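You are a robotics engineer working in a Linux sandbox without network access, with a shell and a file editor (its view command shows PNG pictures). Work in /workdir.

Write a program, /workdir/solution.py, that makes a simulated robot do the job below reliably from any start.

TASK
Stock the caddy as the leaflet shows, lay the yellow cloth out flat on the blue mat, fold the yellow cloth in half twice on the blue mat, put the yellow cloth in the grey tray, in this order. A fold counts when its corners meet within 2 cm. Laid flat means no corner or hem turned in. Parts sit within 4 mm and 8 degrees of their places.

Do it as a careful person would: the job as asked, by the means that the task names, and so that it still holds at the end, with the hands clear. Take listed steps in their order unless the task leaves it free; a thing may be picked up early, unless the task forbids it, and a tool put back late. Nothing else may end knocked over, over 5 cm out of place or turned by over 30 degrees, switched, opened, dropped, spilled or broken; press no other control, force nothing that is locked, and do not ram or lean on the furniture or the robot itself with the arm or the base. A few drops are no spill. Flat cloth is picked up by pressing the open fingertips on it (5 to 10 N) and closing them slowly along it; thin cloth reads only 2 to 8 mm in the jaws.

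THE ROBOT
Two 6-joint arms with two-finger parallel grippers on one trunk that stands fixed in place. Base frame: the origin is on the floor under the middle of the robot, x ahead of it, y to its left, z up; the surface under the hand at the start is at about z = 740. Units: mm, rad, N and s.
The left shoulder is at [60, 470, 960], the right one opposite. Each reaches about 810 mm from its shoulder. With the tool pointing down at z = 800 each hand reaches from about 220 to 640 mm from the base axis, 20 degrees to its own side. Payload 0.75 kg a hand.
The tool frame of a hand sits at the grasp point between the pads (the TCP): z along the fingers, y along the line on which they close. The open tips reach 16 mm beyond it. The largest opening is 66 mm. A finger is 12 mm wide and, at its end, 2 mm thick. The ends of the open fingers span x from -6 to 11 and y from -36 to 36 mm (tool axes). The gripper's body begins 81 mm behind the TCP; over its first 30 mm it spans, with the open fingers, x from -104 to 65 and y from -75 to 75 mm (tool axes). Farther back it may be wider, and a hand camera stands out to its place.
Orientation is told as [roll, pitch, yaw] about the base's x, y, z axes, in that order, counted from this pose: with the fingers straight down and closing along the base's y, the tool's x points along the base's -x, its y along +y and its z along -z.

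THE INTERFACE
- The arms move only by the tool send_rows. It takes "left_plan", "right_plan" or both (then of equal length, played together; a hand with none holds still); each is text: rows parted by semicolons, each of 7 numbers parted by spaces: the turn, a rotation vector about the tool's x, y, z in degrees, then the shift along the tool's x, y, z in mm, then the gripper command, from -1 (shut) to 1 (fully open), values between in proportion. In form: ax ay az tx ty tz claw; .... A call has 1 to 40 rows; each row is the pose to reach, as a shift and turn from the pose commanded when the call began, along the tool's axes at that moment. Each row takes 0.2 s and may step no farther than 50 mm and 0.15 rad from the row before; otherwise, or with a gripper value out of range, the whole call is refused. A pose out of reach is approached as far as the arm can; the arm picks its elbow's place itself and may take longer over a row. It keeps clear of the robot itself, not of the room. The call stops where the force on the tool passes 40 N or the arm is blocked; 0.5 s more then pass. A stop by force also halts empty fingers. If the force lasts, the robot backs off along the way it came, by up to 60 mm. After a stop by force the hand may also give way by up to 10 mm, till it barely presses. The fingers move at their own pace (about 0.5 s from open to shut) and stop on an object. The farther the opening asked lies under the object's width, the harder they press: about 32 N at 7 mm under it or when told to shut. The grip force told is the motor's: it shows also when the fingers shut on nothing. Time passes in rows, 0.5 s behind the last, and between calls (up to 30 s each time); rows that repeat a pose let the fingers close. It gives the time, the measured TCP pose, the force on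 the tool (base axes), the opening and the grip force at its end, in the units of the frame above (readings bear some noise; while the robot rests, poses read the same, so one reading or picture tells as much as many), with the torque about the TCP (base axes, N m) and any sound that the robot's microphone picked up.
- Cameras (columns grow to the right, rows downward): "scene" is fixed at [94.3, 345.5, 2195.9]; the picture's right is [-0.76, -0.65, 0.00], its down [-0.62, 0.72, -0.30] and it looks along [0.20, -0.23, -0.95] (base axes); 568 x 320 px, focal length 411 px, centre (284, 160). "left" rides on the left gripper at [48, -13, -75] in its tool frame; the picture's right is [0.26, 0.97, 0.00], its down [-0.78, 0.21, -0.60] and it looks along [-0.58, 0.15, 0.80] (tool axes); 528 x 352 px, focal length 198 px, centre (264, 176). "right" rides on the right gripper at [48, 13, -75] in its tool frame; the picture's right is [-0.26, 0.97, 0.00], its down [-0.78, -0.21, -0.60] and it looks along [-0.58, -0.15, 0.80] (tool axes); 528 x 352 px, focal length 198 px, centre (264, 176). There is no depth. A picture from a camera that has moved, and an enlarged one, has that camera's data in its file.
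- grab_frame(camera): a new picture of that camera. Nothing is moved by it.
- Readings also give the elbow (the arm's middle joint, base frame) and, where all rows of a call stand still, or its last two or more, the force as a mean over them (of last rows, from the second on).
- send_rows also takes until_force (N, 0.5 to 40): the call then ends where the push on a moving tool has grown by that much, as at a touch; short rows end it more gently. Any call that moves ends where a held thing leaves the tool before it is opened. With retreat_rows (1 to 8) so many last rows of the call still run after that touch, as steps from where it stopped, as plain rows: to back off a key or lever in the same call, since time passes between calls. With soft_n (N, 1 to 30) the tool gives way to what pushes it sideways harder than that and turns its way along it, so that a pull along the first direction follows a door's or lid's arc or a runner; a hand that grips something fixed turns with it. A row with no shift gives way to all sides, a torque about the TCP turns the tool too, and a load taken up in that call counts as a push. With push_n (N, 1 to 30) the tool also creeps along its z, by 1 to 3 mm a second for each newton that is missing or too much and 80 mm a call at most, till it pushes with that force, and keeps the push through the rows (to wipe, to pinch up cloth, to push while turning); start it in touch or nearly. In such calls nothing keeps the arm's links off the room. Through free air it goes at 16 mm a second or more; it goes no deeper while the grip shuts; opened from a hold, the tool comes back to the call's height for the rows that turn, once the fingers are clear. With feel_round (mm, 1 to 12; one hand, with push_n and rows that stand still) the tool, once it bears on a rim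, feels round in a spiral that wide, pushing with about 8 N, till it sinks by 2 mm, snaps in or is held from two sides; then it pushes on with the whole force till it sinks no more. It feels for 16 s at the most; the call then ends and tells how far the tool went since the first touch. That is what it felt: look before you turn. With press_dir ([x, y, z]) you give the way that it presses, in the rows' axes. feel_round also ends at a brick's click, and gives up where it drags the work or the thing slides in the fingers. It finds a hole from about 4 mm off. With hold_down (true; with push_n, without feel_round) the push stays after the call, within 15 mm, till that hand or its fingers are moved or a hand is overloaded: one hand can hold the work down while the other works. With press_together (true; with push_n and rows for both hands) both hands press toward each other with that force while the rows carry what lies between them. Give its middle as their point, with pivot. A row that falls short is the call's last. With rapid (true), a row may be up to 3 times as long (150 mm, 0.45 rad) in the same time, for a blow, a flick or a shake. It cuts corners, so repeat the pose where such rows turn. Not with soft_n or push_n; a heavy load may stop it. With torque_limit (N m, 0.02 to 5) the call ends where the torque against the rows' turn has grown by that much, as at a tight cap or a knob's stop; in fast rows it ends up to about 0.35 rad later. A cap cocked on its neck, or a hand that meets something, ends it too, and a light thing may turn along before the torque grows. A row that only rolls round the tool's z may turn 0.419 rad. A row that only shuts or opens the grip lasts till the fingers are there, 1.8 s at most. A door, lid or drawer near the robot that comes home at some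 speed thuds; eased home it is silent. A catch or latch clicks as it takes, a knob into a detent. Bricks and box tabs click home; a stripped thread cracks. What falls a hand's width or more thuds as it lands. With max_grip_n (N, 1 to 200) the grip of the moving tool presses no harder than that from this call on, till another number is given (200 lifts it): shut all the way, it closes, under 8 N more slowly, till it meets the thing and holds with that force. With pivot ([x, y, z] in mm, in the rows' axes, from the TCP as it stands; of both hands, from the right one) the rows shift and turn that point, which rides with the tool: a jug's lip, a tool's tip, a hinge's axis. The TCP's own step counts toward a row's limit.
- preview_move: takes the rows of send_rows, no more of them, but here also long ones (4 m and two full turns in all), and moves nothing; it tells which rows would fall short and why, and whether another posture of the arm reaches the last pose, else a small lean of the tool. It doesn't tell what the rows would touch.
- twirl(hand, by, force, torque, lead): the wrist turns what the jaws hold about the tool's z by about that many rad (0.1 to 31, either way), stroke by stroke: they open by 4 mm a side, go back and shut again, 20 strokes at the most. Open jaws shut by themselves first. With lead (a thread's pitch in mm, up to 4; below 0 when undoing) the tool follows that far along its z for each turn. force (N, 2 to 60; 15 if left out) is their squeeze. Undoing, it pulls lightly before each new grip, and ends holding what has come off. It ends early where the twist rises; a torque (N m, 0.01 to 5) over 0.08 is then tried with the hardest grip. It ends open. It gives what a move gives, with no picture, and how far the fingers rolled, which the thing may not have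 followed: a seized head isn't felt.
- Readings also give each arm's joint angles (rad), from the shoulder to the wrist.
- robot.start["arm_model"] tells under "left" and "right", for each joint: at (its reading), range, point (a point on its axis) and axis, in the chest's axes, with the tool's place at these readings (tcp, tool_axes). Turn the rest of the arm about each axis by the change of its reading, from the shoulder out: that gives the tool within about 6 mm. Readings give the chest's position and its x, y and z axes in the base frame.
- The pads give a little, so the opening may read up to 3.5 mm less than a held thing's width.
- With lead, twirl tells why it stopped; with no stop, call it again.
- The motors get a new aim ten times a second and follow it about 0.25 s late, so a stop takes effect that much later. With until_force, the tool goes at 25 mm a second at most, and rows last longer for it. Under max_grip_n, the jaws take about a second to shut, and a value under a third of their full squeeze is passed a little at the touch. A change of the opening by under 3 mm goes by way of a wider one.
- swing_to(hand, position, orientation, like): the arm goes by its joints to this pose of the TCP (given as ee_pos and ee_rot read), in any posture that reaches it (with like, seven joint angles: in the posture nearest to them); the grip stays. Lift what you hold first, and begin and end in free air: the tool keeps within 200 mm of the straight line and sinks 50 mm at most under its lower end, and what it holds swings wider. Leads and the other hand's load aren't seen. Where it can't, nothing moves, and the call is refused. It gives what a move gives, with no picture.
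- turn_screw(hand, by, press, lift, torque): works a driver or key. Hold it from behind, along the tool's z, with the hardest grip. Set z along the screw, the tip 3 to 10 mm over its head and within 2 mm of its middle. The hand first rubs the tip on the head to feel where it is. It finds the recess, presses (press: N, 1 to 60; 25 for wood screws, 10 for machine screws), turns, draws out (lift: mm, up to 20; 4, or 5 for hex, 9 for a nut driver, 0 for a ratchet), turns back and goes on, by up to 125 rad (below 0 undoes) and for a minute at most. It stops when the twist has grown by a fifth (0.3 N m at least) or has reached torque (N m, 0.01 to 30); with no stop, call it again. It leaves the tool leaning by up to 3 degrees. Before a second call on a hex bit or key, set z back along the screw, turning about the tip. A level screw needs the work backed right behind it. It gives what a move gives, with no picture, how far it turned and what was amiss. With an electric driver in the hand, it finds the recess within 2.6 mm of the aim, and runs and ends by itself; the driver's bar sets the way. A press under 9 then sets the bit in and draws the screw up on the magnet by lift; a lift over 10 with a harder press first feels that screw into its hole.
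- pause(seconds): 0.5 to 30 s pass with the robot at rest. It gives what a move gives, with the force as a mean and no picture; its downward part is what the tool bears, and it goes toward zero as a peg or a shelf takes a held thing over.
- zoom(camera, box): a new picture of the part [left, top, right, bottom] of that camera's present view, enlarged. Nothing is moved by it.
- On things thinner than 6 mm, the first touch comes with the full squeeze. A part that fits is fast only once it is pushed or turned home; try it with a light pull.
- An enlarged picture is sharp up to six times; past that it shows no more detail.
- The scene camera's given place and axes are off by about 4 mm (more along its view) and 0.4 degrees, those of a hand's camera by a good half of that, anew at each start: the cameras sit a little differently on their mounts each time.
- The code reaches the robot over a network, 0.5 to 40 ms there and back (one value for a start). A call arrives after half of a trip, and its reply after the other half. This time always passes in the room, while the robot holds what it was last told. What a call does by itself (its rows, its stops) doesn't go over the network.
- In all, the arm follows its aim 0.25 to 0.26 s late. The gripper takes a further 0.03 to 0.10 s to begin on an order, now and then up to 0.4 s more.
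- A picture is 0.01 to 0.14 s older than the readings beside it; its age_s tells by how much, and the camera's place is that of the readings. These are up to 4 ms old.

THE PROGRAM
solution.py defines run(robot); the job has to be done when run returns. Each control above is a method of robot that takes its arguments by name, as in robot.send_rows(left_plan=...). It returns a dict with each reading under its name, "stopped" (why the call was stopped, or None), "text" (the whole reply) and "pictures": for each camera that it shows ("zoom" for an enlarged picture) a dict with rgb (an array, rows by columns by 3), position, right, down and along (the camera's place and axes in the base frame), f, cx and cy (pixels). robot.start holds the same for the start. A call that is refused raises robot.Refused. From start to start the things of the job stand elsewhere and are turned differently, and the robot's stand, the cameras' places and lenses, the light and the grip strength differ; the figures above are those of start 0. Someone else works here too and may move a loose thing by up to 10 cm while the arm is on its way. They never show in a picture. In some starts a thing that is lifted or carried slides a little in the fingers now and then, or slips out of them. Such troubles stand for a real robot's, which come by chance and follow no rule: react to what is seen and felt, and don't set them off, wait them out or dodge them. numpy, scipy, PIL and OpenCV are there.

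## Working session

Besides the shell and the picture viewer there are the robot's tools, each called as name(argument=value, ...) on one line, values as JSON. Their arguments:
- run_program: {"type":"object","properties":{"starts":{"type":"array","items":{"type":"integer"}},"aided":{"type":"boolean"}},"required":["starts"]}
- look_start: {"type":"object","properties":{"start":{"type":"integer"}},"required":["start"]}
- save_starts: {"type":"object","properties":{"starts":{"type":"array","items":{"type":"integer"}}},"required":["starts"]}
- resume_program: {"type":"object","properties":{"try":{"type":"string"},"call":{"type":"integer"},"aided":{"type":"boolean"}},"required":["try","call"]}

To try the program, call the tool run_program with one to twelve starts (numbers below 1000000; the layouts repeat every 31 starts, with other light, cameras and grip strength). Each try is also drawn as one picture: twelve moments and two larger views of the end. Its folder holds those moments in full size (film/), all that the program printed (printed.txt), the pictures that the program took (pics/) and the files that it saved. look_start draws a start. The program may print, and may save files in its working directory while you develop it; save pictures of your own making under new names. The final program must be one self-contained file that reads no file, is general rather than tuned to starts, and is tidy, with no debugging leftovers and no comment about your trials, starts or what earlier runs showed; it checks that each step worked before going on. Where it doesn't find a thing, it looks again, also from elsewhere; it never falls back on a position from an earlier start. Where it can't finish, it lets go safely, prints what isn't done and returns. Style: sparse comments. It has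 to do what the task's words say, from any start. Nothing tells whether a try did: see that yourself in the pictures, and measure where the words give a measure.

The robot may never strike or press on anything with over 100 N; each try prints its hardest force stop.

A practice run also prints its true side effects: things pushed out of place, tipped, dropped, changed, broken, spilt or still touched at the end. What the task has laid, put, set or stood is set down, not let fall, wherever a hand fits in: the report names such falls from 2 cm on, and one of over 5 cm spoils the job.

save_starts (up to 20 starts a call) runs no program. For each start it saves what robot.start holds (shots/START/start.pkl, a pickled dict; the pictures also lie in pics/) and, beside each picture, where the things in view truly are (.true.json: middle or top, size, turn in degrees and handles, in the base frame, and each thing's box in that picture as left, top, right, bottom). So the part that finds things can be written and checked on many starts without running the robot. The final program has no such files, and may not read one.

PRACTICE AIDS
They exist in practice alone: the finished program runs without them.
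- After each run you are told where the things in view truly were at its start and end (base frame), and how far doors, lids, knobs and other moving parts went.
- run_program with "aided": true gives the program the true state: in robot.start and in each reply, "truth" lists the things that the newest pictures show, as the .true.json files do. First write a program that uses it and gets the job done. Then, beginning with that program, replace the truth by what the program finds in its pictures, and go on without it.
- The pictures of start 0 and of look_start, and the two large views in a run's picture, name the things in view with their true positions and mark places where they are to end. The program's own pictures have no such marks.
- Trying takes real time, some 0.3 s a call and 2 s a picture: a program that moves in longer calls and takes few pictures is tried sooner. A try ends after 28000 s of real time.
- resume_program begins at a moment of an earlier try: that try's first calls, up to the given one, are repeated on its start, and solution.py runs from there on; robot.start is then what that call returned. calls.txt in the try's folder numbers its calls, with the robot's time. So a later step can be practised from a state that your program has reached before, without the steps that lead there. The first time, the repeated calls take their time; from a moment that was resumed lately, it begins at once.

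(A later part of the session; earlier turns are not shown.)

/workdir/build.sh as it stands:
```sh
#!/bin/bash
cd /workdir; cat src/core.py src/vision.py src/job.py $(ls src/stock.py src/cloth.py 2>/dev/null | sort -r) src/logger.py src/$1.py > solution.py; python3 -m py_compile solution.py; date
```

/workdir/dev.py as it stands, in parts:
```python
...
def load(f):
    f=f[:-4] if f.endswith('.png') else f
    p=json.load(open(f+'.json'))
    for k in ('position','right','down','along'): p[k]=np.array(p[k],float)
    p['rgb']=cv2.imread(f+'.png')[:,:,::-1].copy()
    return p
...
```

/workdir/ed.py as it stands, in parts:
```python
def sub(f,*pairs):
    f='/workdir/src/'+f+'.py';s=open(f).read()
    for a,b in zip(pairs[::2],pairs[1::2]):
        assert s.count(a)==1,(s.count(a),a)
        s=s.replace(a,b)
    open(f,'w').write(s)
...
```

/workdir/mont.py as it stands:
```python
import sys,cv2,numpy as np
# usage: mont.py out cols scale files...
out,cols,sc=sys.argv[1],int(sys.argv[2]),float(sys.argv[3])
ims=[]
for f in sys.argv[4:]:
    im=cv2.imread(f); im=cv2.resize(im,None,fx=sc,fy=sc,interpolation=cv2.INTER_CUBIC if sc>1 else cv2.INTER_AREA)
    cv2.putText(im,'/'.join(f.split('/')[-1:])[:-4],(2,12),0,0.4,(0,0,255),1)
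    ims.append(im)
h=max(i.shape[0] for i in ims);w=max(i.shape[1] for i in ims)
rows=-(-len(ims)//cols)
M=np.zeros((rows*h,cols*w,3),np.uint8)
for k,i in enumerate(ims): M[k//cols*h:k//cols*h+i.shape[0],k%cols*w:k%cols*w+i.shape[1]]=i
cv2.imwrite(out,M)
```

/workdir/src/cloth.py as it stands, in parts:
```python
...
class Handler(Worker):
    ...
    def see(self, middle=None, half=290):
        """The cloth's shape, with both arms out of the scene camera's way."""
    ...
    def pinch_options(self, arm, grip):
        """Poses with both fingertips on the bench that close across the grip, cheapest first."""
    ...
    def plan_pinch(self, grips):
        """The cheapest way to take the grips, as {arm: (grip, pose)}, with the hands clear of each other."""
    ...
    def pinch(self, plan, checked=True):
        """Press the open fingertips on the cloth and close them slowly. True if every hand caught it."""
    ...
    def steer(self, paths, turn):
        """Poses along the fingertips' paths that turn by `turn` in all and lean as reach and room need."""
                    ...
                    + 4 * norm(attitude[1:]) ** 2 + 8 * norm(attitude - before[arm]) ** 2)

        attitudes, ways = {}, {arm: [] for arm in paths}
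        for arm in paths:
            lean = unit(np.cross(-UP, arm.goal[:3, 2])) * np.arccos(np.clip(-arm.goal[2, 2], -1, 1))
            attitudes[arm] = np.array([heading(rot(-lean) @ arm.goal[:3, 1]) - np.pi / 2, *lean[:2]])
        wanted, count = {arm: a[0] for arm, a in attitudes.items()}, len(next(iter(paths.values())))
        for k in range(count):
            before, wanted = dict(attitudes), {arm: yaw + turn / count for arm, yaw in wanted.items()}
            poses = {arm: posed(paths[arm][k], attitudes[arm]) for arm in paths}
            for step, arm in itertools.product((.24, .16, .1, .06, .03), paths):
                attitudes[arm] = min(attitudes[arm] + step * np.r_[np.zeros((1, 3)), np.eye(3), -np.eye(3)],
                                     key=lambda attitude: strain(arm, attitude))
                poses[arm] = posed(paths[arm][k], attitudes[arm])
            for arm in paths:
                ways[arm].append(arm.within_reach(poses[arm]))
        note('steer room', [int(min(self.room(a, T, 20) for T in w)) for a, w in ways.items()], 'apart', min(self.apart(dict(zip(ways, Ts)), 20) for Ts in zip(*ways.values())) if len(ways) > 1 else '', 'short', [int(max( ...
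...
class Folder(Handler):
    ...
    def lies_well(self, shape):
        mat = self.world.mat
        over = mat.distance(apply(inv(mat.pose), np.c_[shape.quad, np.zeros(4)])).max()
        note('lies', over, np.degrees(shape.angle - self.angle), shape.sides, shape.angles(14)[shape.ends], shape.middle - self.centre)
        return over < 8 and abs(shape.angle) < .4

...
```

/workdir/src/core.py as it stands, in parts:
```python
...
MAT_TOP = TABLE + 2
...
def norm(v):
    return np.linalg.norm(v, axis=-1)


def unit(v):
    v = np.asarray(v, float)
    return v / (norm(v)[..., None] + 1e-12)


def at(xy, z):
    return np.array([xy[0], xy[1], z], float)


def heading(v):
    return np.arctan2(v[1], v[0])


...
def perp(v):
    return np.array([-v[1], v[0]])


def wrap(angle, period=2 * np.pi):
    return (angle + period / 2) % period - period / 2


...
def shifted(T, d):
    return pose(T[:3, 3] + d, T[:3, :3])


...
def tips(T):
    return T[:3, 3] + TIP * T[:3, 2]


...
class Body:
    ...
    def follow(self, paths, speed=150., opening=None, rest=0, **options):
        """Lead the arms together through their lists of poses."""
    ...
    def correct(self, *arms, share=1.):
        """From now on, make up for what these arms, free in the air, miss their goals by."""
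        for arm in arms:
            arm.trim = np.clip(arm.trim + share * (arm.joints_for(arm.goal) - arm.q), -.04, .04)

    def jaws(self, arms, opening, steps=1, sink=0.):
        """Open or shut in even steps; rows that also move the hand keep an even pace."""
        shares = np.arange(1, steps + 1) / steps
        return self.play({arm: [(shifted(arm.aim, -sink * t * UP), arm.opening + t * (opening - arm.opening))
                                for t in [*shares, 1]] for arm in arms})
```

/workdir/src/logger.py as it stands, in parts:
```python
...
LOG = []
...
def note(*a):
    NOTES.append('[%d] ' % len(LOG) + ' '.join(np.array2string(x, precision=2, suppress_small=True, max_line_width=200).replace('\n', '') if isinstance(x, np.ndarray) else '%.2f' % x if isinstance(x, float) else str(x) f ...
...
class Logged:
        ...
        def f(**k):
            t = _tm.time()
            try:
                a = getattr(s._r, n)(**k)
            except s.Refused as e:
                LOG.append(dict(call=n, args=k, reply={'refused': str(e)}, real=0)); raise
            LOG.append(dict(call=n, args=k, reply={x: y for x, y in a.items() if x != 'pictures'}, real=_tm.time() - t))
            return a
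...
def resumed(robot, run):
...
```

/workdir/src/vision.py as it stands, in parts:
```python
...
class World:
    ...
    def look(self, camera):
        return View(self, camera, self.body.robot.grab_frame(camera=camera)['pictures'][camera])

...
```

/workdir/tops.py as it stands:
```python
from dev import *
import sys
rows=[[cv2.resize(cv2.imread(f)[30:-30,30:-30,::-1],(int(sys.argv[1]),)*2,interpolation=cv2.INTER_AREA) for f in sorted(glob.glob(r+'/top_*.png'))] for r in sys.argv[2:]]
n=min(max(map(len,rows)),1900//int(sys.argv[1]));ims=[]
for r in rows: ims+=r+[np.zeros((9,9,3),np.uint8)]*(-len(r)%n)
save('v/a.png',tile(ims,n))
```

View /workdir/v/a.png

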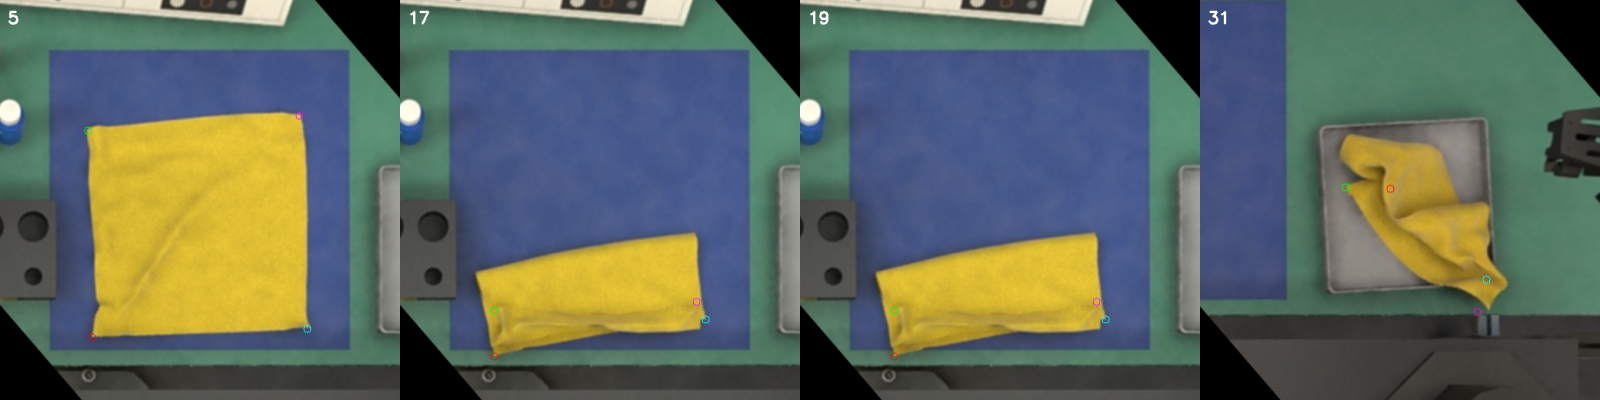

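View /workdir/runs/016_start19/film.png

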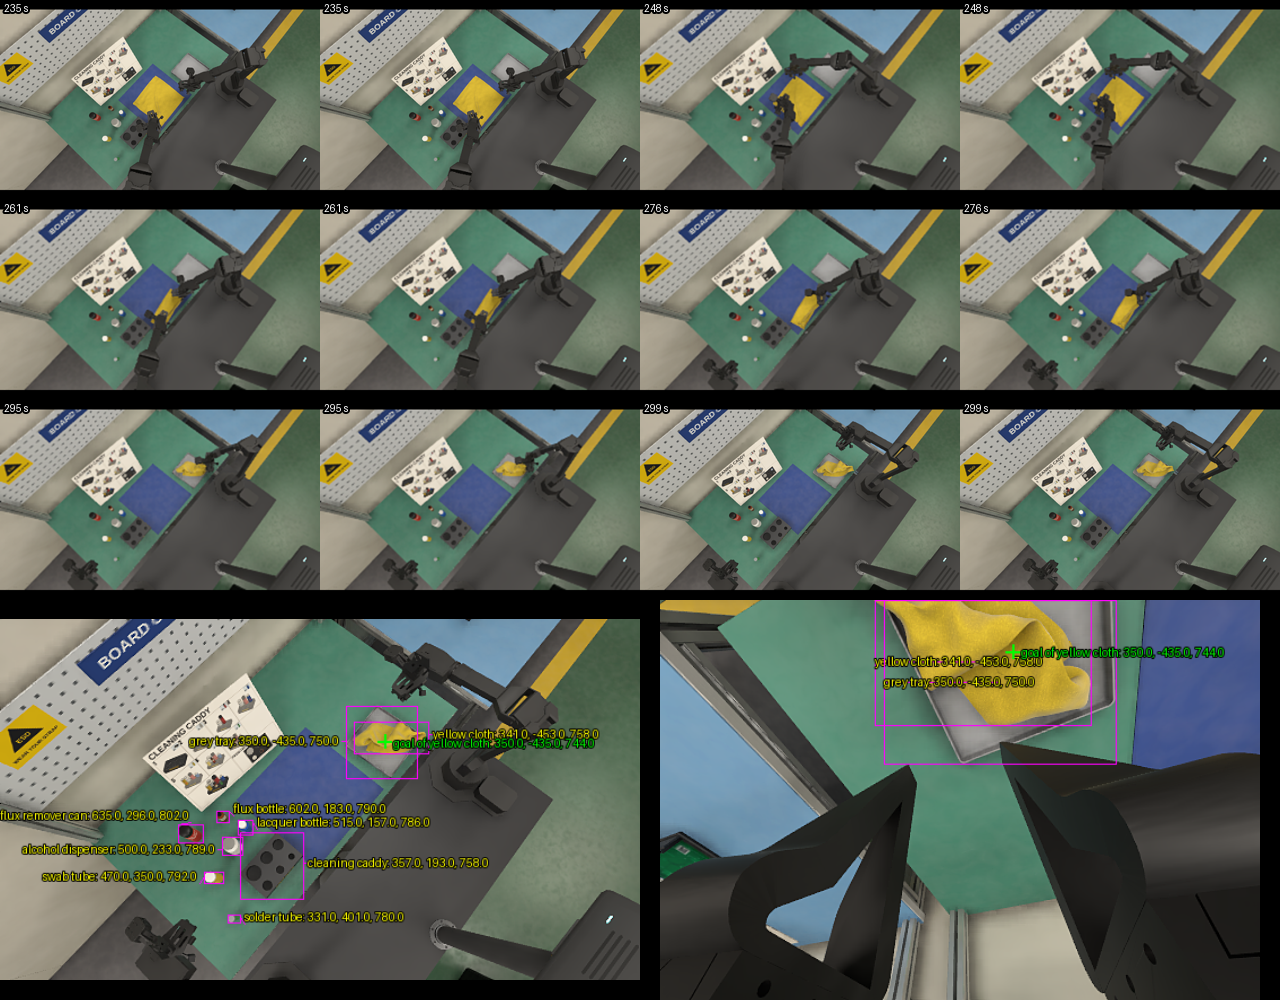

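```bash
cd /workdir && cat dev.py lib.py ed.py; python3 -c "
import pickle,numpy as np
L=pickle.load(open('runs/016_start19/log.pkl','rb'))
for i,e in enumerate(L):
    r=e['reply'];c=[t for t in r.get('truth',[]) if t['name']=='yellow cloth']
    print(i+1,e['call'],r.get('time_s'),round(e['real'],1),c[0]['own_corners'] if c else None)
print([t for t in L[4]['reply']['truth'] if t['name']=='yellow cloth'])
"; ls runs/016_start19/pics runs/015_start19/pics runs/014_start19/pics; cat src/exp5.py; cat runs/015_start19/notes.txt
```

```text
import json,cv2,numpy as np,pickle,glob,os
def load(f):
    f=f[:-4] if f.endswith('.png') else f
    p=json.load(open(f+'.json'))
    for k in ('position','right','down','along'): p[k]=np.array(p[k],float)
    p['rgb']=cv2.imread(f+'.png')[:,:,::-1].copy()
    return p
def proj(p,X):
    d=np.array(X,float)-p['position']
    z=d@p['along']
    return np.stack([d@p['right']/z*p['f']+p['cx'],d@p['down']/z*p['f']+p['cy']],-1)
def rect(p,c,z,half,res,yaw=0):
    a=np.arange(-half,half,res)
    U,V=np.meshgrid(a,-a)
    cs,sn=np.cos(yaw),np.sin(yaw)
    X=np.stack([c[0]+cs*U-sn*V,c[1]+sn*U+cs*V,np.full_like(U,z)],-1)
    uv=proj(p,X).astype(np.float32)-.5
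    return cv2.remap(p['rgb'],uv[...,0],uv[...,1],cv2.INTER_CUBIC)
def save(f,rgb): cv2.imwrite(f,np.ascontiguousarray(rgb[:,:,::-1]) if rgb.ndim==3 else rgb)
def tile(ims,cols):
    ims=[i if i.ndim==3 else np.dstack([i]*3) for i in ims]
    h=max(i.shape[0] for i in ims);w=max(i.shape[1] for i in ims)
    M=np.zeros((-(-len(ims)//cols)*h,cols*w,3),np.uint8)
    for k,i in enumerate(ims): M[k//cols*h:k//cols*h+i.shape[0],k%cols*w:k%cols*w+i.shape[1]]=i
    return M
def truth(i):
    T={}
    for c in ['scene','left','right']:
        for t in json.load(open(f'/workdir/shots/{i}/pics/000_{c}.true.json'))['things']: T[t['name']]=t
    return T
def runlog(run):
    L=pickle.load(open(run+'/log.pkl','rb'))
    fs=sorted([f for f in glob.glob(run+'/pics/*.png') if not os.path.basename(f).startswith('000_')],key=lambda f:int(os.path.basename(f).split('_')[0]))
    ps=[l for l in L if l['call'] in('zoom','grab_frame') and 'refused' not in l['reply']]
    for l,f in zip(ps[::-1],fs[::-1]): l['file']=f
    if len(ps)!=len(fs): print('pic count',len(ps),len(fs))
    return L
from dev import *
for _f in ('core','vision','job','stock','cloth','logger'):
    if os.path.exists(f'/workdir/src/{_f}.py'): exec(compile(open(f'/workdir/src/{_f}.py').read(),f'/workdir/src/{_f}.py','exec'))
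np.set_printoptions(precision=2,suppress=True,linewidth=200)
class Fake:
    Refused=Exception
    def __init__(s,start): s.start=start
PAL={0:(255,0,255),BENCH:(60,120,90),MAT:(60,70,150),DARK:(40,40,40),PALE:(220,220,220),RED:(255,0,0),BLUE:(0,160,255),YELLOW:(255,230,0),BROWN:(150,80,20),GREEN:(0,255,0),OTHER:(255,150,150)}
def paint(c):
    o=np.zeros(c.shape+(3,),np.uint8)
    for k,v in PAL.items(): o[c==k]=v
    return o
def u8(v): return np.clip(v.rgb,0,255).astype(np.uint8)
class Replay:
    """hands back a run's replies whatever is asked"""
    class Refused(Exception): pass
    def __init__(s,run):
        s.L=runlog(run);s.k=0
        if os.path.exists(run+'/start.pkl'):
            s.start=pickle.load(open(run+'/start.pkl','rb'))
            s.start['pictures']={c:load(f'{run}/pics/000_{c}') for c in('scene','left','right')}
        else: s.start=pickle.load(open(f"/workdir/shots/{run.split('start')[-1]}/start.pkl",'rb'))
    def __getattr__(s,n):
        def f(**k):
            if s.k>=len(s.L): raise StopIteration
            l=s.L[s.k];s.k+=1
            assert (l['call'] in('zoom','grab_frame'))==(n in('zoom','grab_frame')),(s.k,l['call'],n)
            a=dict(l['reply'])
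            if 'refused' in a: raise s.Refused(a['refused'])
            if 'file' in l: p=load(l['file']);a['pictures']={'zoom':p,l['args']['camera']:p}
            return a
        return f
def overlay(v,w):
    im=u8(v).copy()
    if hasattr(w,'debug'):
        for (x,y),g in zip(*w.debug): cv2.circle(im,(int(x*16),int(y*16)),14,(0,255,0) if g else (255,0,255),-1,cv2.LINE_AA,4)
    return im
def sub(f,*pairs):
    f='/workdir/src/'+f+'.py';s=open(f).read()
    for a,b in zip(pairs[::2],pairs[1::2]):
        assert s.count(a)==1,(s.count(a),a)
        s=s.replace(a,b)
    open(f,'w').write(s)
def redef(f,name,new):
    """replace the def/class that begins with `name` (with its indent)"""
    f='/workdir/src/'+f+'.py';L=open(f).read().split('\n')
    k=[i for i,l in enumerate(L) if l.startswith(name)];assert len(k)==1,(name,k)
    i=k[0];ind=len(name)-len(name.lstrip());j=i+1
    while j<len(L) and (not L[j].strip() or len(L[j])-len(L[j].lstrip())>ind): j+=1
    while not L[j-1].strip(): j-=1
    L[i:j]=new.strip('\n').split('\n') if new else []
    open(f,'w').write('\n'.join(L))
1 pause 239.7 0.9 [[247.0, 51.0, 750.0], [516.0, 56.0, 744.0], [535.0, -219.0, 748.0], [258.0, -229.0, 754.0]]
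2 swing_to 240.4 0.6 [[247.0, 51.0, 750.0], [516.0, 56.0, 744.0], [535.0, -219.0, 748.0], [258.0, -229.0, 754.0]]
3 swing_to 241.2 0.6 [[247.0, 51.0, 750.0], [516.0, 56.0, 744.0], [535.0, -219.0, 748.0], [258.0, -229.0, 754.0]]
4 send_rows 242.7 1.3 [[247.0, 51.0, 750.0], [516.0, 56.0, 744.0], [535.0, -219.0, 748.0], [258.0, -229.0, 754.0]]
5 zoom None 0.4 [[247.0, 51.0, 750.0], [516.0, 56.0, 744.0], [535.0, -219.0, 748.0], [258.0, -229.0, 754.0]]
6 send_rows 246.8 3.1 [[247.0, 51.0, 750.0], [516.0, 56.0, 744.0], [535.0, -219.0, 748.0], [258.0, -229.0, 754.0]]
7 grab_frame None 1.4 [[247.0, 51.0, 750.0], [516.0, 56.0, 744.0], [535.0, -219.0, 748.0], [258.0, -229.0, 754.0]]
8 grab_frame None 0.5 [[247.0, 51.0, 750.0], [516.0, 56.0, 744.0], [535.0, -219.0, 748.0], [258.0, -229.0, 754.0]]
9 send_rows 247.9 0.9 [[247.0, 51.0, 750.0], [516.0, 56.0, 744.0], [535.0, -219.0, 748.0], [258.0, -229.0, 754.0]]
10 send_rows 249.2 2.5 [[246.0, 51.0, 750.0], [522.0, 53.0, 744.0], [533.0, -220.0, 749.0], [257.0, -229.0, 754.0]]
11 send_rows 253.9 11.0 [[246.0, 52.0, 750.0], [517.0, 48.0, 748.0], [537.0, -214.0, 754.0], [272.0, -232.0, 755.0]]
12 send_rows 254.9 2.4 [[245.0, 51.0, 750.0], [500.0, 48.0, 762.0], [531.0, -213.0, 773.0], [271.0, -231.0, 754.0]]
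13 send_rows 261.0 17.8 [[222.0, 48.0, 749.0], [276.0, 45.0, 753.0], [293.0, -220.0, 767.0], [271.0, -228.0, 745.0]]
14 send_rows 262.8 3.9 [[221.0, 48.0, 749.0], [282.0, 47.0, 748.0], [293.0, -215.0, 753.0], [270.0, -227.0, 743.0]]
15 send_rows 263.9 2.3 [[222.0, 48.0, 749.0], [282.0, 48.0, 748.0], [293.0, -215.0, 753.0], [270.0, -227.0, 743.0]]
16 send_rows 267.5 2.2 [[222.0, 48.0, 749.0], [282.0, 48.0, 748.0], [293.0, -215.0, 753.0], [270.0, -227.0, 743.0]]
17 zoom None 0.5 [[222.0, 48.0, 749.0], [282.0, 48.0, 748.0], [293.0, -215.0, 753.0], [270.0, -227.0, 743.0]]
18 send_rows 270.7 1.7 [[222.0, 48.0, 749.0], [282.0, 48.0, 748.0], [293.0, -215.0, 753.0], [270.0, -227.0, 743.0]]
19 zoom None 0.4 [[222.0, 48.0, 749.0], [282.0, 48.0, 748.0], [293.0, -215.0, 753.0], [270.0, -227.0, 743.0]]
20 send_rows 273.7 1.9 [[222.0, 48.0, 749.0], [282.0, 48.0, 748.0], [293.0, -215.0, 753.0], [270.0, -227.0, 743.0]]
21 grab_frame None 0.4 [[222.0, 48.0, 749.0], [282.0, 48.0, 748.0], [293.0, -215.0, 753.0], [270.0, -227.0, 743.0]]
22 send_rows 274.6 0.6 [[222.0, 48.0, 749.0], [282.0, 48.0, 748.0], [293.0, -215.0, 753.0], [270.0, -227.0, 743.0]]
23 send_rows 276.0 2.6 [[221.0, 48.0, 749.0], [282.0, 48.0, 748.0], [289.0, -212.0, 763.0], [269.0, -226.0, 744.0]]
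24 send_rows 279.9 11.0 [[217.0, 28.0, 748.0], [279.0, 31.0, 746.0], [283.0, -195.0, 782.0], [269.0, -213.0, 742.0]]
25 send_rows 280.9 2.4 [[218.0, 28.0, 749.0], [281.0, 30.0, 745.0], [279.0, -199.0, 804.0], [265.0, -217.0, 765.0]]
26 send_rows 284.7 8.7 [[430.0, -396.0, 760.0], [451.0, -341.0, 791.0], [428.0, -361.0, 1054.0], [414.0, -380.0, 1015.0]]
27 send_rows 288.6 14.9 [[381.0, -413.0, 744.0], [384.0, -356.0, 745.0], [273.0, -516.0, 793.0], [258.0, -533.0, 754.0]]
28 send_rows 294.7 14.0 [[380.0, -416.0, 744.0], [383.0, -358.0, 745.0], [260.0, -526.0, 801.0], [260.0, -539.0, 744.0]]
29 send_rows 295.8 3.6 [[375.0, -419.0, 744.0], [377.0, -361.0, 745.0], [215.0, -532.0, 770.0], [257.0, -544.0, 744.0]]
30 send_rows 298.8 2.8 [[375.0, -419.0, 744.0], [377.0, -361.0, 745.0], [215.0, -532.0, 769.0], [257.0, -544.0, 744.0]]
31 zoom None 0.5 [[375.0, -419.0, 744.0], [377.0, -361.0, 745.0], [215.0, -532.0, 769.0], [257.0, -544.0, 744.0]]
[{'name': 'yellow cloth', 'centre': [390.0, -88.0, 744.0], 'corners': [[247.0, 51.0, 750.0], [258.0, -229.0, 754.0], [535.0, -219.0, 748.0], [516.0, 56.0, 744.0]], 'top_z': 754.0, 'own_corners': [[247.0, 51.0, 750.0], [516.0, 56.0, 744.0], [535.0, -219.0, 748.0], [258.0, -229.0, 754.0]], 'lies_open': 0.96}]
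runs/014_start19/pics:
132_zoom.json
132_zoom.png
134_zoom.json
134_zoom.png
139_zoom.json
139_zoom.png
141_zoom.json
141_zoom.png
142_zoom.json
142_zoom.png
144_zoom.json
144_zoom.png
147_zoom.json
147_zoom.png
149_zoom.json
149_zoom.png
152_zoom.json
152_zoom.png
154_zoom.json
154_zoom.png
158_zoom.json
158_zoom.png
160_zoom.json
160_zoom.png
161_zoom.json
161_zoom.png
164_zoom.json
164_zoom.png
167_zoom.json
167_zoom.png
169_zoom.json
169_zoom.png
171_zoom.json
171_zoom.png

runs/015_start19/pics:
129_zoom.json
129_zoom.png
134_zoom.json
134_zoom.png
136_zoom.json
136_zoom.png
141_zoom.json
141_zoom.png
143_zoom.json
143_zoom.png
144_zoom.json
144_zoom.png
146_zoom.json
146_zoom.png
149_zoom.json
149_zoom.png
151_zoom.json
151_zoom.png
154_zoom.json
154_zoom.png
156_zoom.json
156_zoom.png
160_zoom.json
160_zoom.png
162_zoom.json
162_zoom.png
163_zoom.json
163_zoom.png
165_zoom.json
165_zoom.png
169_zoom.json
169_zoom.png
171_zoom.json
171_zoom.png
173_zoom.json
173_zoom.png

runs/016_start19/pics:
129_zoom.json
129_zoom.png
134_zoom.json
134_zoom.png
136_left.json
136_left.png
137_right.json
137_right.png
148_zoom.json
148_zoom.png
150_zoom.json
150_zoom.png
152_right.json
152_right.png
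164_zoom.json
164_zoom.png
@logged
def run(robot):
    b,w,alt=resumed(robot,'013_start19');f=Folder(b,w)
    for far,op,ins,turn in ([(1,40,14,0),(-1,30,12,0),(1,56,16,0),(-1,22,9,0)] if alt else [(1,40,16,.8),(-1,40,14,1.57),(1,30,13,.8),(-1,44,30,1.57)]):
        s=f.see();spots=[]
        for a,e in zip(f.arms,(1,-1)):
            xy,ac=f.spot(s,s.farthest(np.array([far,e])),ins);spots.append((a,xy,toward(heading(ac)+turn*e*far),.01))
        P=f.plan_pinch(spots)[0];note('TEST',far,op,ins,turn,P is not None)
        if P is None: continue
        f.travel_both({a:shifted(T,70*UP) for a,T in P.items()},opening=op)
        def go(z,**k): b.follow({a:[shifted(T,z*UP)] for a,T in P.items()},speed=70,**k)
        go(30);b.correct(*P);go(-3,rest=1);note([a.force for a in P]);closeup(w,b.right)
        b.jaws(P,0,8,1.);closeup(w,b.right);closeup(w,b.left)
        b.follow({a:[shifted(T,[-far*15,0,50])] for a,T in P.items()},speed=70);note('gaps',[a.gap for a in P]);closeup(w,b.right)
        go(4);b.jaws(P,op,4,.5);closeup(w,b.right);go(30);closeup(w,b.right)
    f.see()
[5] cloth [[ 246   50  750] [ 515   55  744] [ 534 -219  748] [ 257 -229  754]] 0.96 754.00 area 277.39 [280 269 275 277]
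[5] TEST 1 40 14 0 False
[7] cloth [[ 246   50  750] [ 515   55  744] [ 534 -219  748] [ 257 -229  754]] 0.96 754.00 area 277.37 [280 269 275 277]
[7] TEST -1 30 12 0 True
[10] [array([-0.8,  1.2, 11.4]), array([-3.1, -2.8, 12.1])]
[11] corner-tip right [-13. -10.   1.]
[13] corner-tip right [-7. -9. 11.]
[14] corner-tip left [-10.  13.   6.]
[15] gaps [1.5, 1.5]
[16] corner-tip right [-6. -9. 11.]
[19] corner-tip right [-15. -12.   3.]
[21] corner-tip right [-15. -12. -25.]
[23] cloth [[ 244   47  746] [ 517   50  744] [ 526 -225  747] [ 251 -230  745]] 0.96 752.00 area 277.74 [278 273 276 275]
[23] TEST 1 56 16 0 False
[25] cloth [[ 244   47  746] [ 517   50  744] [ 526 -225  747] [ 251 -230  745]] 0.96 752.00 area 277.77 [278 273 276 275]
[25] TEST -1 22 9 0 True
[28] [array([-0.4,  2.7, 11.6]), array([-1.4, -1.7, 14.5])]
[29] corner-tip right [-9. -8.  1.]
[31] corner-tip right [-6. -6. 10.]
[32] corner-tip left [-7. 10.  8.]
[33] gaps [1.5, 1.1]
[34] corner-tip right [-5. -6. 11.]
[37] corner-tip right [-13.  -9.   1.]
[39] corner-tip right [-16. -11. -27.]
[41] cloth [[ 241   47  751] [ 517   44  744] [ 519 -231  747] [ 244 -231  746]] 0.94 753.00 area 277.43 [279 276 276 275]
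[41] real 78.62 cpu 2.22
```

```bash
cd /workdir
python3 - <<'E'
from ed import *
sub('cloth',"wanted = dict(attitudes), {arm: yaw + turn / count for arm, yaw in wanted.items()}","wanted = dict(attitudes), {arm: wanted[arm] + t / count for arm, t in zip(paths, np.resize(turn, 2))}")
E
cat >> src/logger.py <<'E'
def variant(first):
    import glob, os
    return sum(int(os.path.basename(d)[:3]) >= first for d in glob.glob('/workdir/runs/*') if os.path.exists(d + '/notes.txt'))
def corners(w):
    c = [t for t in LOG[-1]['reply'].get('truth', []) if t['name'] == 'yellow cloth']
    m = [t for t in w.body.robot.start['truth'] if t['name'] == 'blue mat']
    return np.array(c[0]['own_corners']) + at(w.mat.xy - m[0]['top'][:2], 0) if c else np.zeros((4, 3))
E
cat > src/exp7.py <<'E'
class G:
    def __init__(s,shape,xy,inward,opening): s.shape,s.xy,s.inward,s.opening=shape,xy,inward,opening
def state(w,arms,tag): note(tag,'tips',[tips(a.tool).astype(int).tolist() for a in arms],'C',corners(w).astype(int).tolist())
TRACK=[(.1,.12),(.25,.27),(.4,.42),(.5,.49),(.6,.46),(.7,.37),(.8,.26),(.9,.14),(1,0)]
def fold1(f,s,moves,op,ins,yaw,track=TRACK,end=9,sweep=0):
    w,b=f.world,f.body
    def g(k):
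        d=unit(unit(s.quad[k-1]-s.quad[k])+unit(s.quad[(k+1)%4]-s.quad[k]));return G(s,s.quad[k]+ins*d,d,op)
    grips=[g(a) for a,_ in moves];plan=f.plan_pinch(grips)
    if not plan or not f.pinch(plan,False): return False
    paths,turns={},[];state(w,plan,'up');outs={}
    for arm,(gr,_) in plan.items():
        to=g(moves[grips.index(gr)][1]);D=norm(to.xy-gr.xy);outs[arm]=-to.inward
        paths[arm]=[at(gr.xy+t*(to.xy-gr.xy),MAT_TOP+max(end,h*D)) for t,h in track]
        turns.append(yaw*wrap(heading(to.inward)-heading(gr.inward)))
    ways=f.steer(paths,turns)
    for ks in ([0,1,2,3],[4,5],[6,7],[8]):
        b.follow({a:[ways[a][k] for k in ks] for a in plan},speed=110);state(w,plan,ks)
        if ks[0]==4: b.correct(*plan,share=.7)
        if ks[0]>=4: w.look('right')
    w.look('left')
    b.jaws(plan,op,3,sink=-1.);state(w,plan,'open');w.look('right');w.look('left')
    b.follow({a:[shifted(a.goal,at(outs[a]*sweep,3)),shifted(a.goal,at(outs[a]*sweep,50))] for a in plan},speed=80);state(w,plan,'left');w.look('right');w.look('left')
    return True
def fold2(f,s,op,ins,along,track=TRACK,end=14,sweep=30,short=0):
    w,b=f.world,f.body
    A,B=s.quad[2:].mean(0),s.quad[:2].mean(0);d=unit(B-A)
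    gr=G(s,A+ins*d,perp(d) if along else d,op);arm=b.right
    plan={arm:(gr,f.pinch_options(arm,gr)[0][0])}
    if not f.pinch(plan,False): return False
    state(w,plan,'up');w.look('right')
    to=B-(ins+short)*d;D=norm(to-gr.xy)
    ways=f.steer({arm:[at(gr.xy+t*(to-gr.xy),MAT_TOP+max(end,h*D)) for t,h in track]},0)
    for ks in ([0,1,2,3],[4,5],[6,7],[8]):
        b.follow({a:[ways[a][k] for k in ks] for a in plan},speed=110);state(w,plan,ks);w.look('right')
    b.jaws(plan,op,3,sink=-1.);state(w,plan,'open');w.look('right')
    b.follow({a:[shifted(a.goal,at(d*sweep,3)),shifted(a.goal,at(d*sweep,50))] for a in plan},speed=80);state(w,plan,'left');w.look('right')
@logged
def run(robot):
    b,w,alt=resumed(robot,'013_start19');f=Folder(b,w);v=variant(17);note('variant',v)
    s=f.see()
    fold1(f,s,[(1,0),(2,3)],*[(26,8,1),(26,8,0)][v])
    s=f.see();f.lies_well(s)
    fold2(f,s,*[(36,24,1),(36,14,0)][v])
    s=f.see();f.lies_well(s)
E
./build.sh exp7
```

```text
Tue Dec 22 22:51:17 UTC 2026
```

resume_program(try="013_start19", call=101, aided=true)

```text
start 19: the program ran to its end; ended at 308 s after 46 calls; force stops 0; side effects: none; picture: runs/017_start19/film.png
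truly, at the start (base frame, mm): cleaning caddy middle [357.0, 193.0, 758.0], turned -90.0 degrees; alcohol dispenser middle [500.0, 233.0, 789.0], turned 21.0 degrees; flux remover can middle [635.0, 296.0, 802.0], turned -80.0 degrees; lacquer bottle middle [515.0, 157.0, 786.0], turned -180.0 degrees; swab tube middle [470.0, 350.0, 792.0], turned -146.0 degrees; flux bottle middle [602.0, 183.0, 790.0], turned -152.0 degrees; solder tube middle [331.0, 401.0, 780.0], turned 126.0 degrees; yellow cloth middle [579.0, -457.0, 755.0], its own corners [[561.0, -506.0, 741.0], [599.0, -540.0, 755.0], [650.0, -356.0, 741.0], [531.0, -438.0, 741.0]], 26% lying open; blue mat top [425.0, -90.0, 742.0], turned -90.0 degrees; clean tray top [358.0, -425.0, 744.0], turned -90.0 degrees; grey tray middle [358.0, -425.0, 750.0], turned -90.0 degrees
truly, at the end (base frame, mm): cleaning caddy middle [357.0, 193.0, 758.0], turned -90.0 degrees; alcohol dispenser middle [500.0, 233.0, 789.0], turned 21.0 degrees; flux remover can middle [635.0, 296.0, 802.0], turned -80.0 degrees; lacquer bottle middle [515.0, 157.0, 786.0], turned -180.0 degrees; swab tube middle [470.0, 350.0, 792.0], turned -146.0 degrees; flux bottle middle [602.0, 183.0, 790.0], turned -152.0 degrees; solder tube middle [331.0, 401.0, 780.0], turned 126.0 degrees; yellow cloth middle [481.0, -21.0, 750.0], its own corners [[509.0, 53.0, 743.0], [521.0, 49.0, 743.0], [488.0, 4.0, 772.0], [500.0, 59.0, 743.0]], 21% lying open; blue mat top [425.0, -90.0, 742.0], turned -90.0 degrees; clean tray top [358.0, -425.0, 744.0], turned -90.0 degrees; grey tray middle [358.0, -425.0, 750.0], turned -90.0 degrees
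```

resume_program(try="013_start19", call=101, aided=true)

```text
start 19: the program ran to its end; ended at 299 s after 46 calls; force stops 0; side effects: none; picture: runs/018_start19/film.png
truly, at the start (base frame, mm): cleaning caddy middle [357.0, 193.0, 758.0], turned -90.0 degrees; alcohol dispenser middle [500.0, 233.0, 789.0], turned 21.0 degrees; flux remover can middle [635.0, 296.0, 802.0], turned -80.0 degrees; lacquer bottle middle [515.0, 157.0, 786.0], turned -180.0 degrees; swab tube middle [470.0, 350.0, 792.0], turned -146.0 degrees; flux bottle middle [602.0, 183.0, 790.0], turned -152.0 degrees; solder tube middle [331.0, 401.0, 780.0], turned 126.0 degrees; yellow cloth middle [579.0, -457.0, 755.0], its own corners [[561.0, -506.0, 741.0], [599.0, -540.0, 755.0], [650.0, -356.0, 741.0], [531.0, -438.0, 741.0]], 26% lying open; blue mat top [425.0, -90.0, 742.0], turned -90.0 degrees; clean tray top [358.0, -425.0, 744.0], turned -90.0 degrees; grey tray middle [358.0, -425.0, 750.0], turned -90.0 degrees
truly, at the end (base frame, mm): cleaning caddy middle [357.0, 193.0, 758.0], turned -90.0 degrees; alcohol dispenser middle [500.0, 233.0, 789.0], turned 21.0 degrees; flux remover can middle [635.0, 296.0, 802.0], turned -80.0 degrees; lacquer bottle middle [515.0, 157.0, 786.0], turned -180.0 degrees; swab tube middle [470.0, 350.0, 792.0], turned -146.0 degrees; flux bottle middle [602.0, 183.0, 790.0], turned -152.0 degrees; solder tube middle [331.0, 401.0, 780.0], turned 126.0 degrees; yellow cloth middle [471.0, -10.0, 750.0], its own corners [[500.0, 50.0, 743.0], [528.0, 41.0, 743.0], [510.0, 4.0, 774.0], [468.0, 76.0, 743.0]], 21% lying open; blue mat top [425.0, -90.0, 742.0], turned -90.0 degrees; clean tray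 top [358.0, -425.0, 744.0], turned -90.0 degrees; grey tray middle [358.0, -425.0, 750.0], turned -90.0 degrees
```

```bash
cd /workdir && cat runs/017*/notes.txt runs/018*/notes.txt; python3 tops.py 400 runs/017* runs/018*
```

```text
[3] variant 0
[5] cloth [[ 246   50  750] [ 515   55  744] [ 534 -219  748] [ 257 -229  754]] 0.96 754.00 area 277.10 [280 269 275 277]
[5] plan 1.06 [('left', [254.0, 42.0], 0, 5, 26), ('right', [266.0, -223.0], 2, 0, 26)]
[8] press left [ 1.35 -0.99  1.92] [-0.5  4.  10.7]
[8] press right [ 0.58 -1.04  0.09] [-0.7 -1.2 13.9]
[10] pinched [1.5, 1.5]
[10] up tips [[253, 36, 767], [265, -222, 763]] C [[244, 45, 774], [514, 49, 744], [522, -227, 748], [257, -232, 766]]
[10] steer room [29, 34] apart 43.39 short [0, 0] end [[25, -2, -11], [-24, 0, 0]]
[11] [0, 1, 2, 3] tips [[379, 41, 868], [396, -216, 869]] C [[373, 53, 875], [514, 48, 744], [523, -226, 748], [392, -229, 871]]
[12] [4, 5] tips [[429, 42, 837], [448, -214, 837]] C [[427, 55, 845], [514, 48, 744], [523, -226, 748], [448, -227, 840]]
[14] [6, 7] tips [[481, 43, 780], [499, -215, 779]] C [[483, 56, 787], [514, 48, 744], [523, -226, 748], [503, -227, 782]]
[16] [8] tips [[507, 42, 753], [526, -214, 753]] C [[510, 55, 761], [526, 49, 743], [530, -226, 749], [531, -225, 755]]
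[19] open tips [[511, 48, 750], [529, -219, 752]] C [[517, 54, 750], [526, 49, 744], [531, -226, 749], [521, -216, 764]]
[22] left tips [[510, 49, 798], [530, -218, 797]] C [[516, 54, 743], [525, 50, 743], [531, -226, 749], [519, -223, 746]]
[26] cloth [[ 516   54  743] [ 525   50  743] [ 531 -226  749] [ 519 -223  746]] 0.44 758.00 area 185.16 [278   9 277  12]
[26] lies -46.44 2.45 [108.37 286.32 119.89 268.64] [142.67 111.96  97.16 120.16] [90.39 37.57]
[29] press right [ 4.27 -2.16  1.09] [-5.7 -3.6  9.5]
[31] pinched [2.2]
[31] up tips [[485, -207, 762]] C [[513, 47, 743], [522, 43, 743], [502, -228, 763], [511, -226, 782]]
[32] steer room [60] apart  short [0] end [[0, 13, -10]]
[33] [0, 1, 2, 3] tips [[480, -91, 852]] C [[513, 48, 743], [522, 44, 743], [493, -111, 846], [503, -105, 877]]
[35] [4, 5] tips [[476, -45, 827]] C [[513, 48, 743], [522, 44, 743], [490, -66, 819], [496, -61, 851]]
[37] [6, 7] tips [[474, 0, 771]] C [[514, 49, 743], [522, 45, 743], [490, -20, 763], [492, -17, 794]]
[39] [8] tips [[476, 21, 753]] C [[513, 58, 743], [523, 53, 743], [495, -1, 750], [489, 20, 779]]
[41] open tips [[474, 21, 749]] C [[510, 52, 743], [521, 49, 743], [498, -13, 753], [486, 18, 778]]
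[43] left tips [[473, 49, 757]] C [[510, 53, 743], [522, 49, 743], [490, 8, 773], [501, 59, 748]]
[46] cloth [[508  52 743] [520  48 743] [487   3 772] [499  58 743]] 0.21 783.00 area 129.28 [10 12 62 63]
[46] lies -48.06 7.44 [110.34 127.35 126.36 137.76] [116.09 109.51 116.58 107.85] [ 87.49 111.01]
[46] real 124.68 cpu 3.86
[3] variant 1
[5] cloth [[ 246   50  750] [ 515   55  744] [ 534 -219  748] [ 257 -229  754]] 0.96 754.00 area 277.10 [280 269 275 277]
[5] plan 1.06 [('left', [254.0, 42.0], 0, 5, 26), ('right', [266.0, -223.0], 2, 0, 26)]
[8] press left [ 1.31 -0.28  2.16] [ 0.4  1.7 13.6]
[8] press right [ 1.83 -1.65 -0.01] [-1.2 -2.3 13.3]
[10] pinched [1.5, 0.7]
[10] up tips [[255, 40, 765], [265, -223, 762]] C [[245, 50, 765], [515, 50, 744], [522, -226, 748], [257, -226, 754]]
[10] steer room [26, 35] apart inf short [0, 0] end [[0, -2, -11], [0, 0, 0]]
[11] [0, 1, 2, 3] tips [[382, 46, 867], [398, -220, 868]] C [[371, 55, 867], [515, 49, 744], [522, -226, 748], [391, -223, 858]]
[12] [4, 5] tips [[431, 47, 837], [451, -219, 837]] C [[420, 57, 836], [515, 49, 744], [522, -226, 748], [443, -222, 827]]
[14] [6, 7] tips [[484, 48, 777], [500, -217, 779]] C [[473, 58, 774], [516, 49, 744], [522, -226, 748], [492, -219, 769]]
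[16] [8] tips [[508, 47, 749], [527, -215, 753]] C [[498, 56, 745], [525, 48, 744], [529, -226, 748], [515, -215, 749]]
[19] open tips [[510, 47, 748], [528, -215, 752]] C [[493, 48, 743], [522, 48, 743], [528, -227, 748], [506, -221, 745]]
[22] left tips [[510, 47, 799], [529, -214, 797]] C [[488, 52, 748], [523, 48, 744], [528, -227, 748], [503, -224, 745]]
[26] cloth [[ 488   52  748] [ 523   48  744] [ 528 -227  748] [ 503 -224  745]] 0.44 763.00 area 184.38 [277  35 276  25]
[26] lies -46.80 2.34 [109.24 285.29 105.66 274.48] [110.11 113.81 102.71 120.36] [82.98 36.68]
[29] press right [ 2.71 -1.64  1.21] [-5.3 -3.  11.3]
[31] pinched [1.9]
[31] up tips [[475, -221, 762]] C [[491, 42, 748], [527, 38, 744], [508, -242, 752], [492, -233, 757]]
[32] steer room [60] apart  short [0] end [[0, 15, -9]]
[33] [0, 1, 2, 3] tips [[472, -92, 864]] C [[493, 44, 750], [526, 38, 744], [494, -134, 855], [489, -96, 872]]
[35] [4, 5] tips [[472, -41, 837]] C [[493, 44, 749], [526, 38, 744], [495, -80, 825], [495, -30, 850]]
[37] [6, 7] tips [[471, 8, 774]] C [[497, 46, 749], [527, 39, 743], [496, -23, 778], [469, 30, 787]]
[39] [8] tips [[471, 29, 752]] C [[500, 48, 745], [529, 39, 743], [476, 3, 773], [470, 62, 766]]
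[41] open tips [[471, 29, 751]] C [[499, 49, 743], [527, 40, 743], [499, 6, 777], [469, 62, 769]]
[43] left tips [[468, 54, 757]] C [[499, 50, 743], [527, 40, 743], [510, 5, 776], [466, 75, 744]]
[46] cloth [[499  49 743] [527  40 743] [509   3 774] [467  75 743]] 0.21 774.00 area 126.93 [41 29 51 88]
[46] lies -31.26 -0.50 [ 88.69 109.8  125.97 154.25] [130.43 109.79 113.62 110.9 ] [ 84.82 128.82]
[46] real 107.22 cpu 3.81
```

View /workdir/v/a.png

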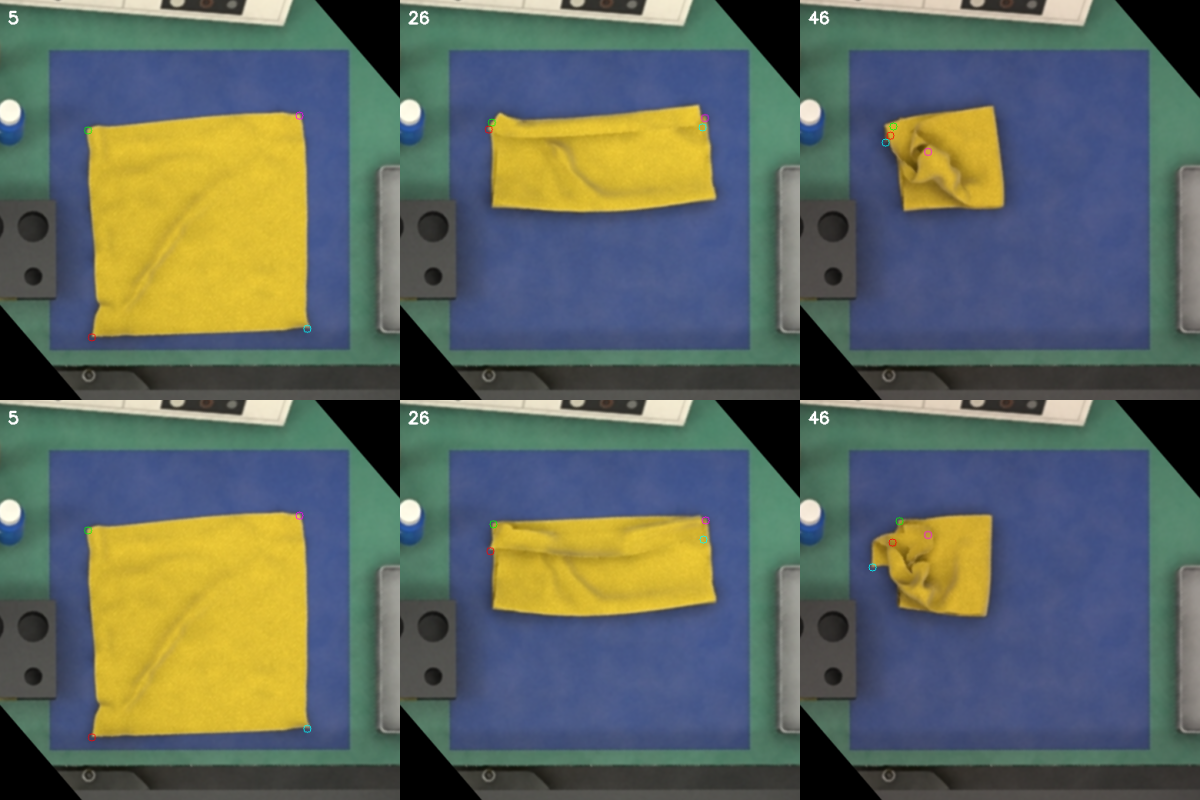

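```bash
cd /workdir && ls runs/017_start19/pics/*.png | wc -l; python3 mont.py v/a.png 4 0.85 $(ls runs/017_start19/pics/*_{left,right}.png | sort | head -16)
```

```text
19
```

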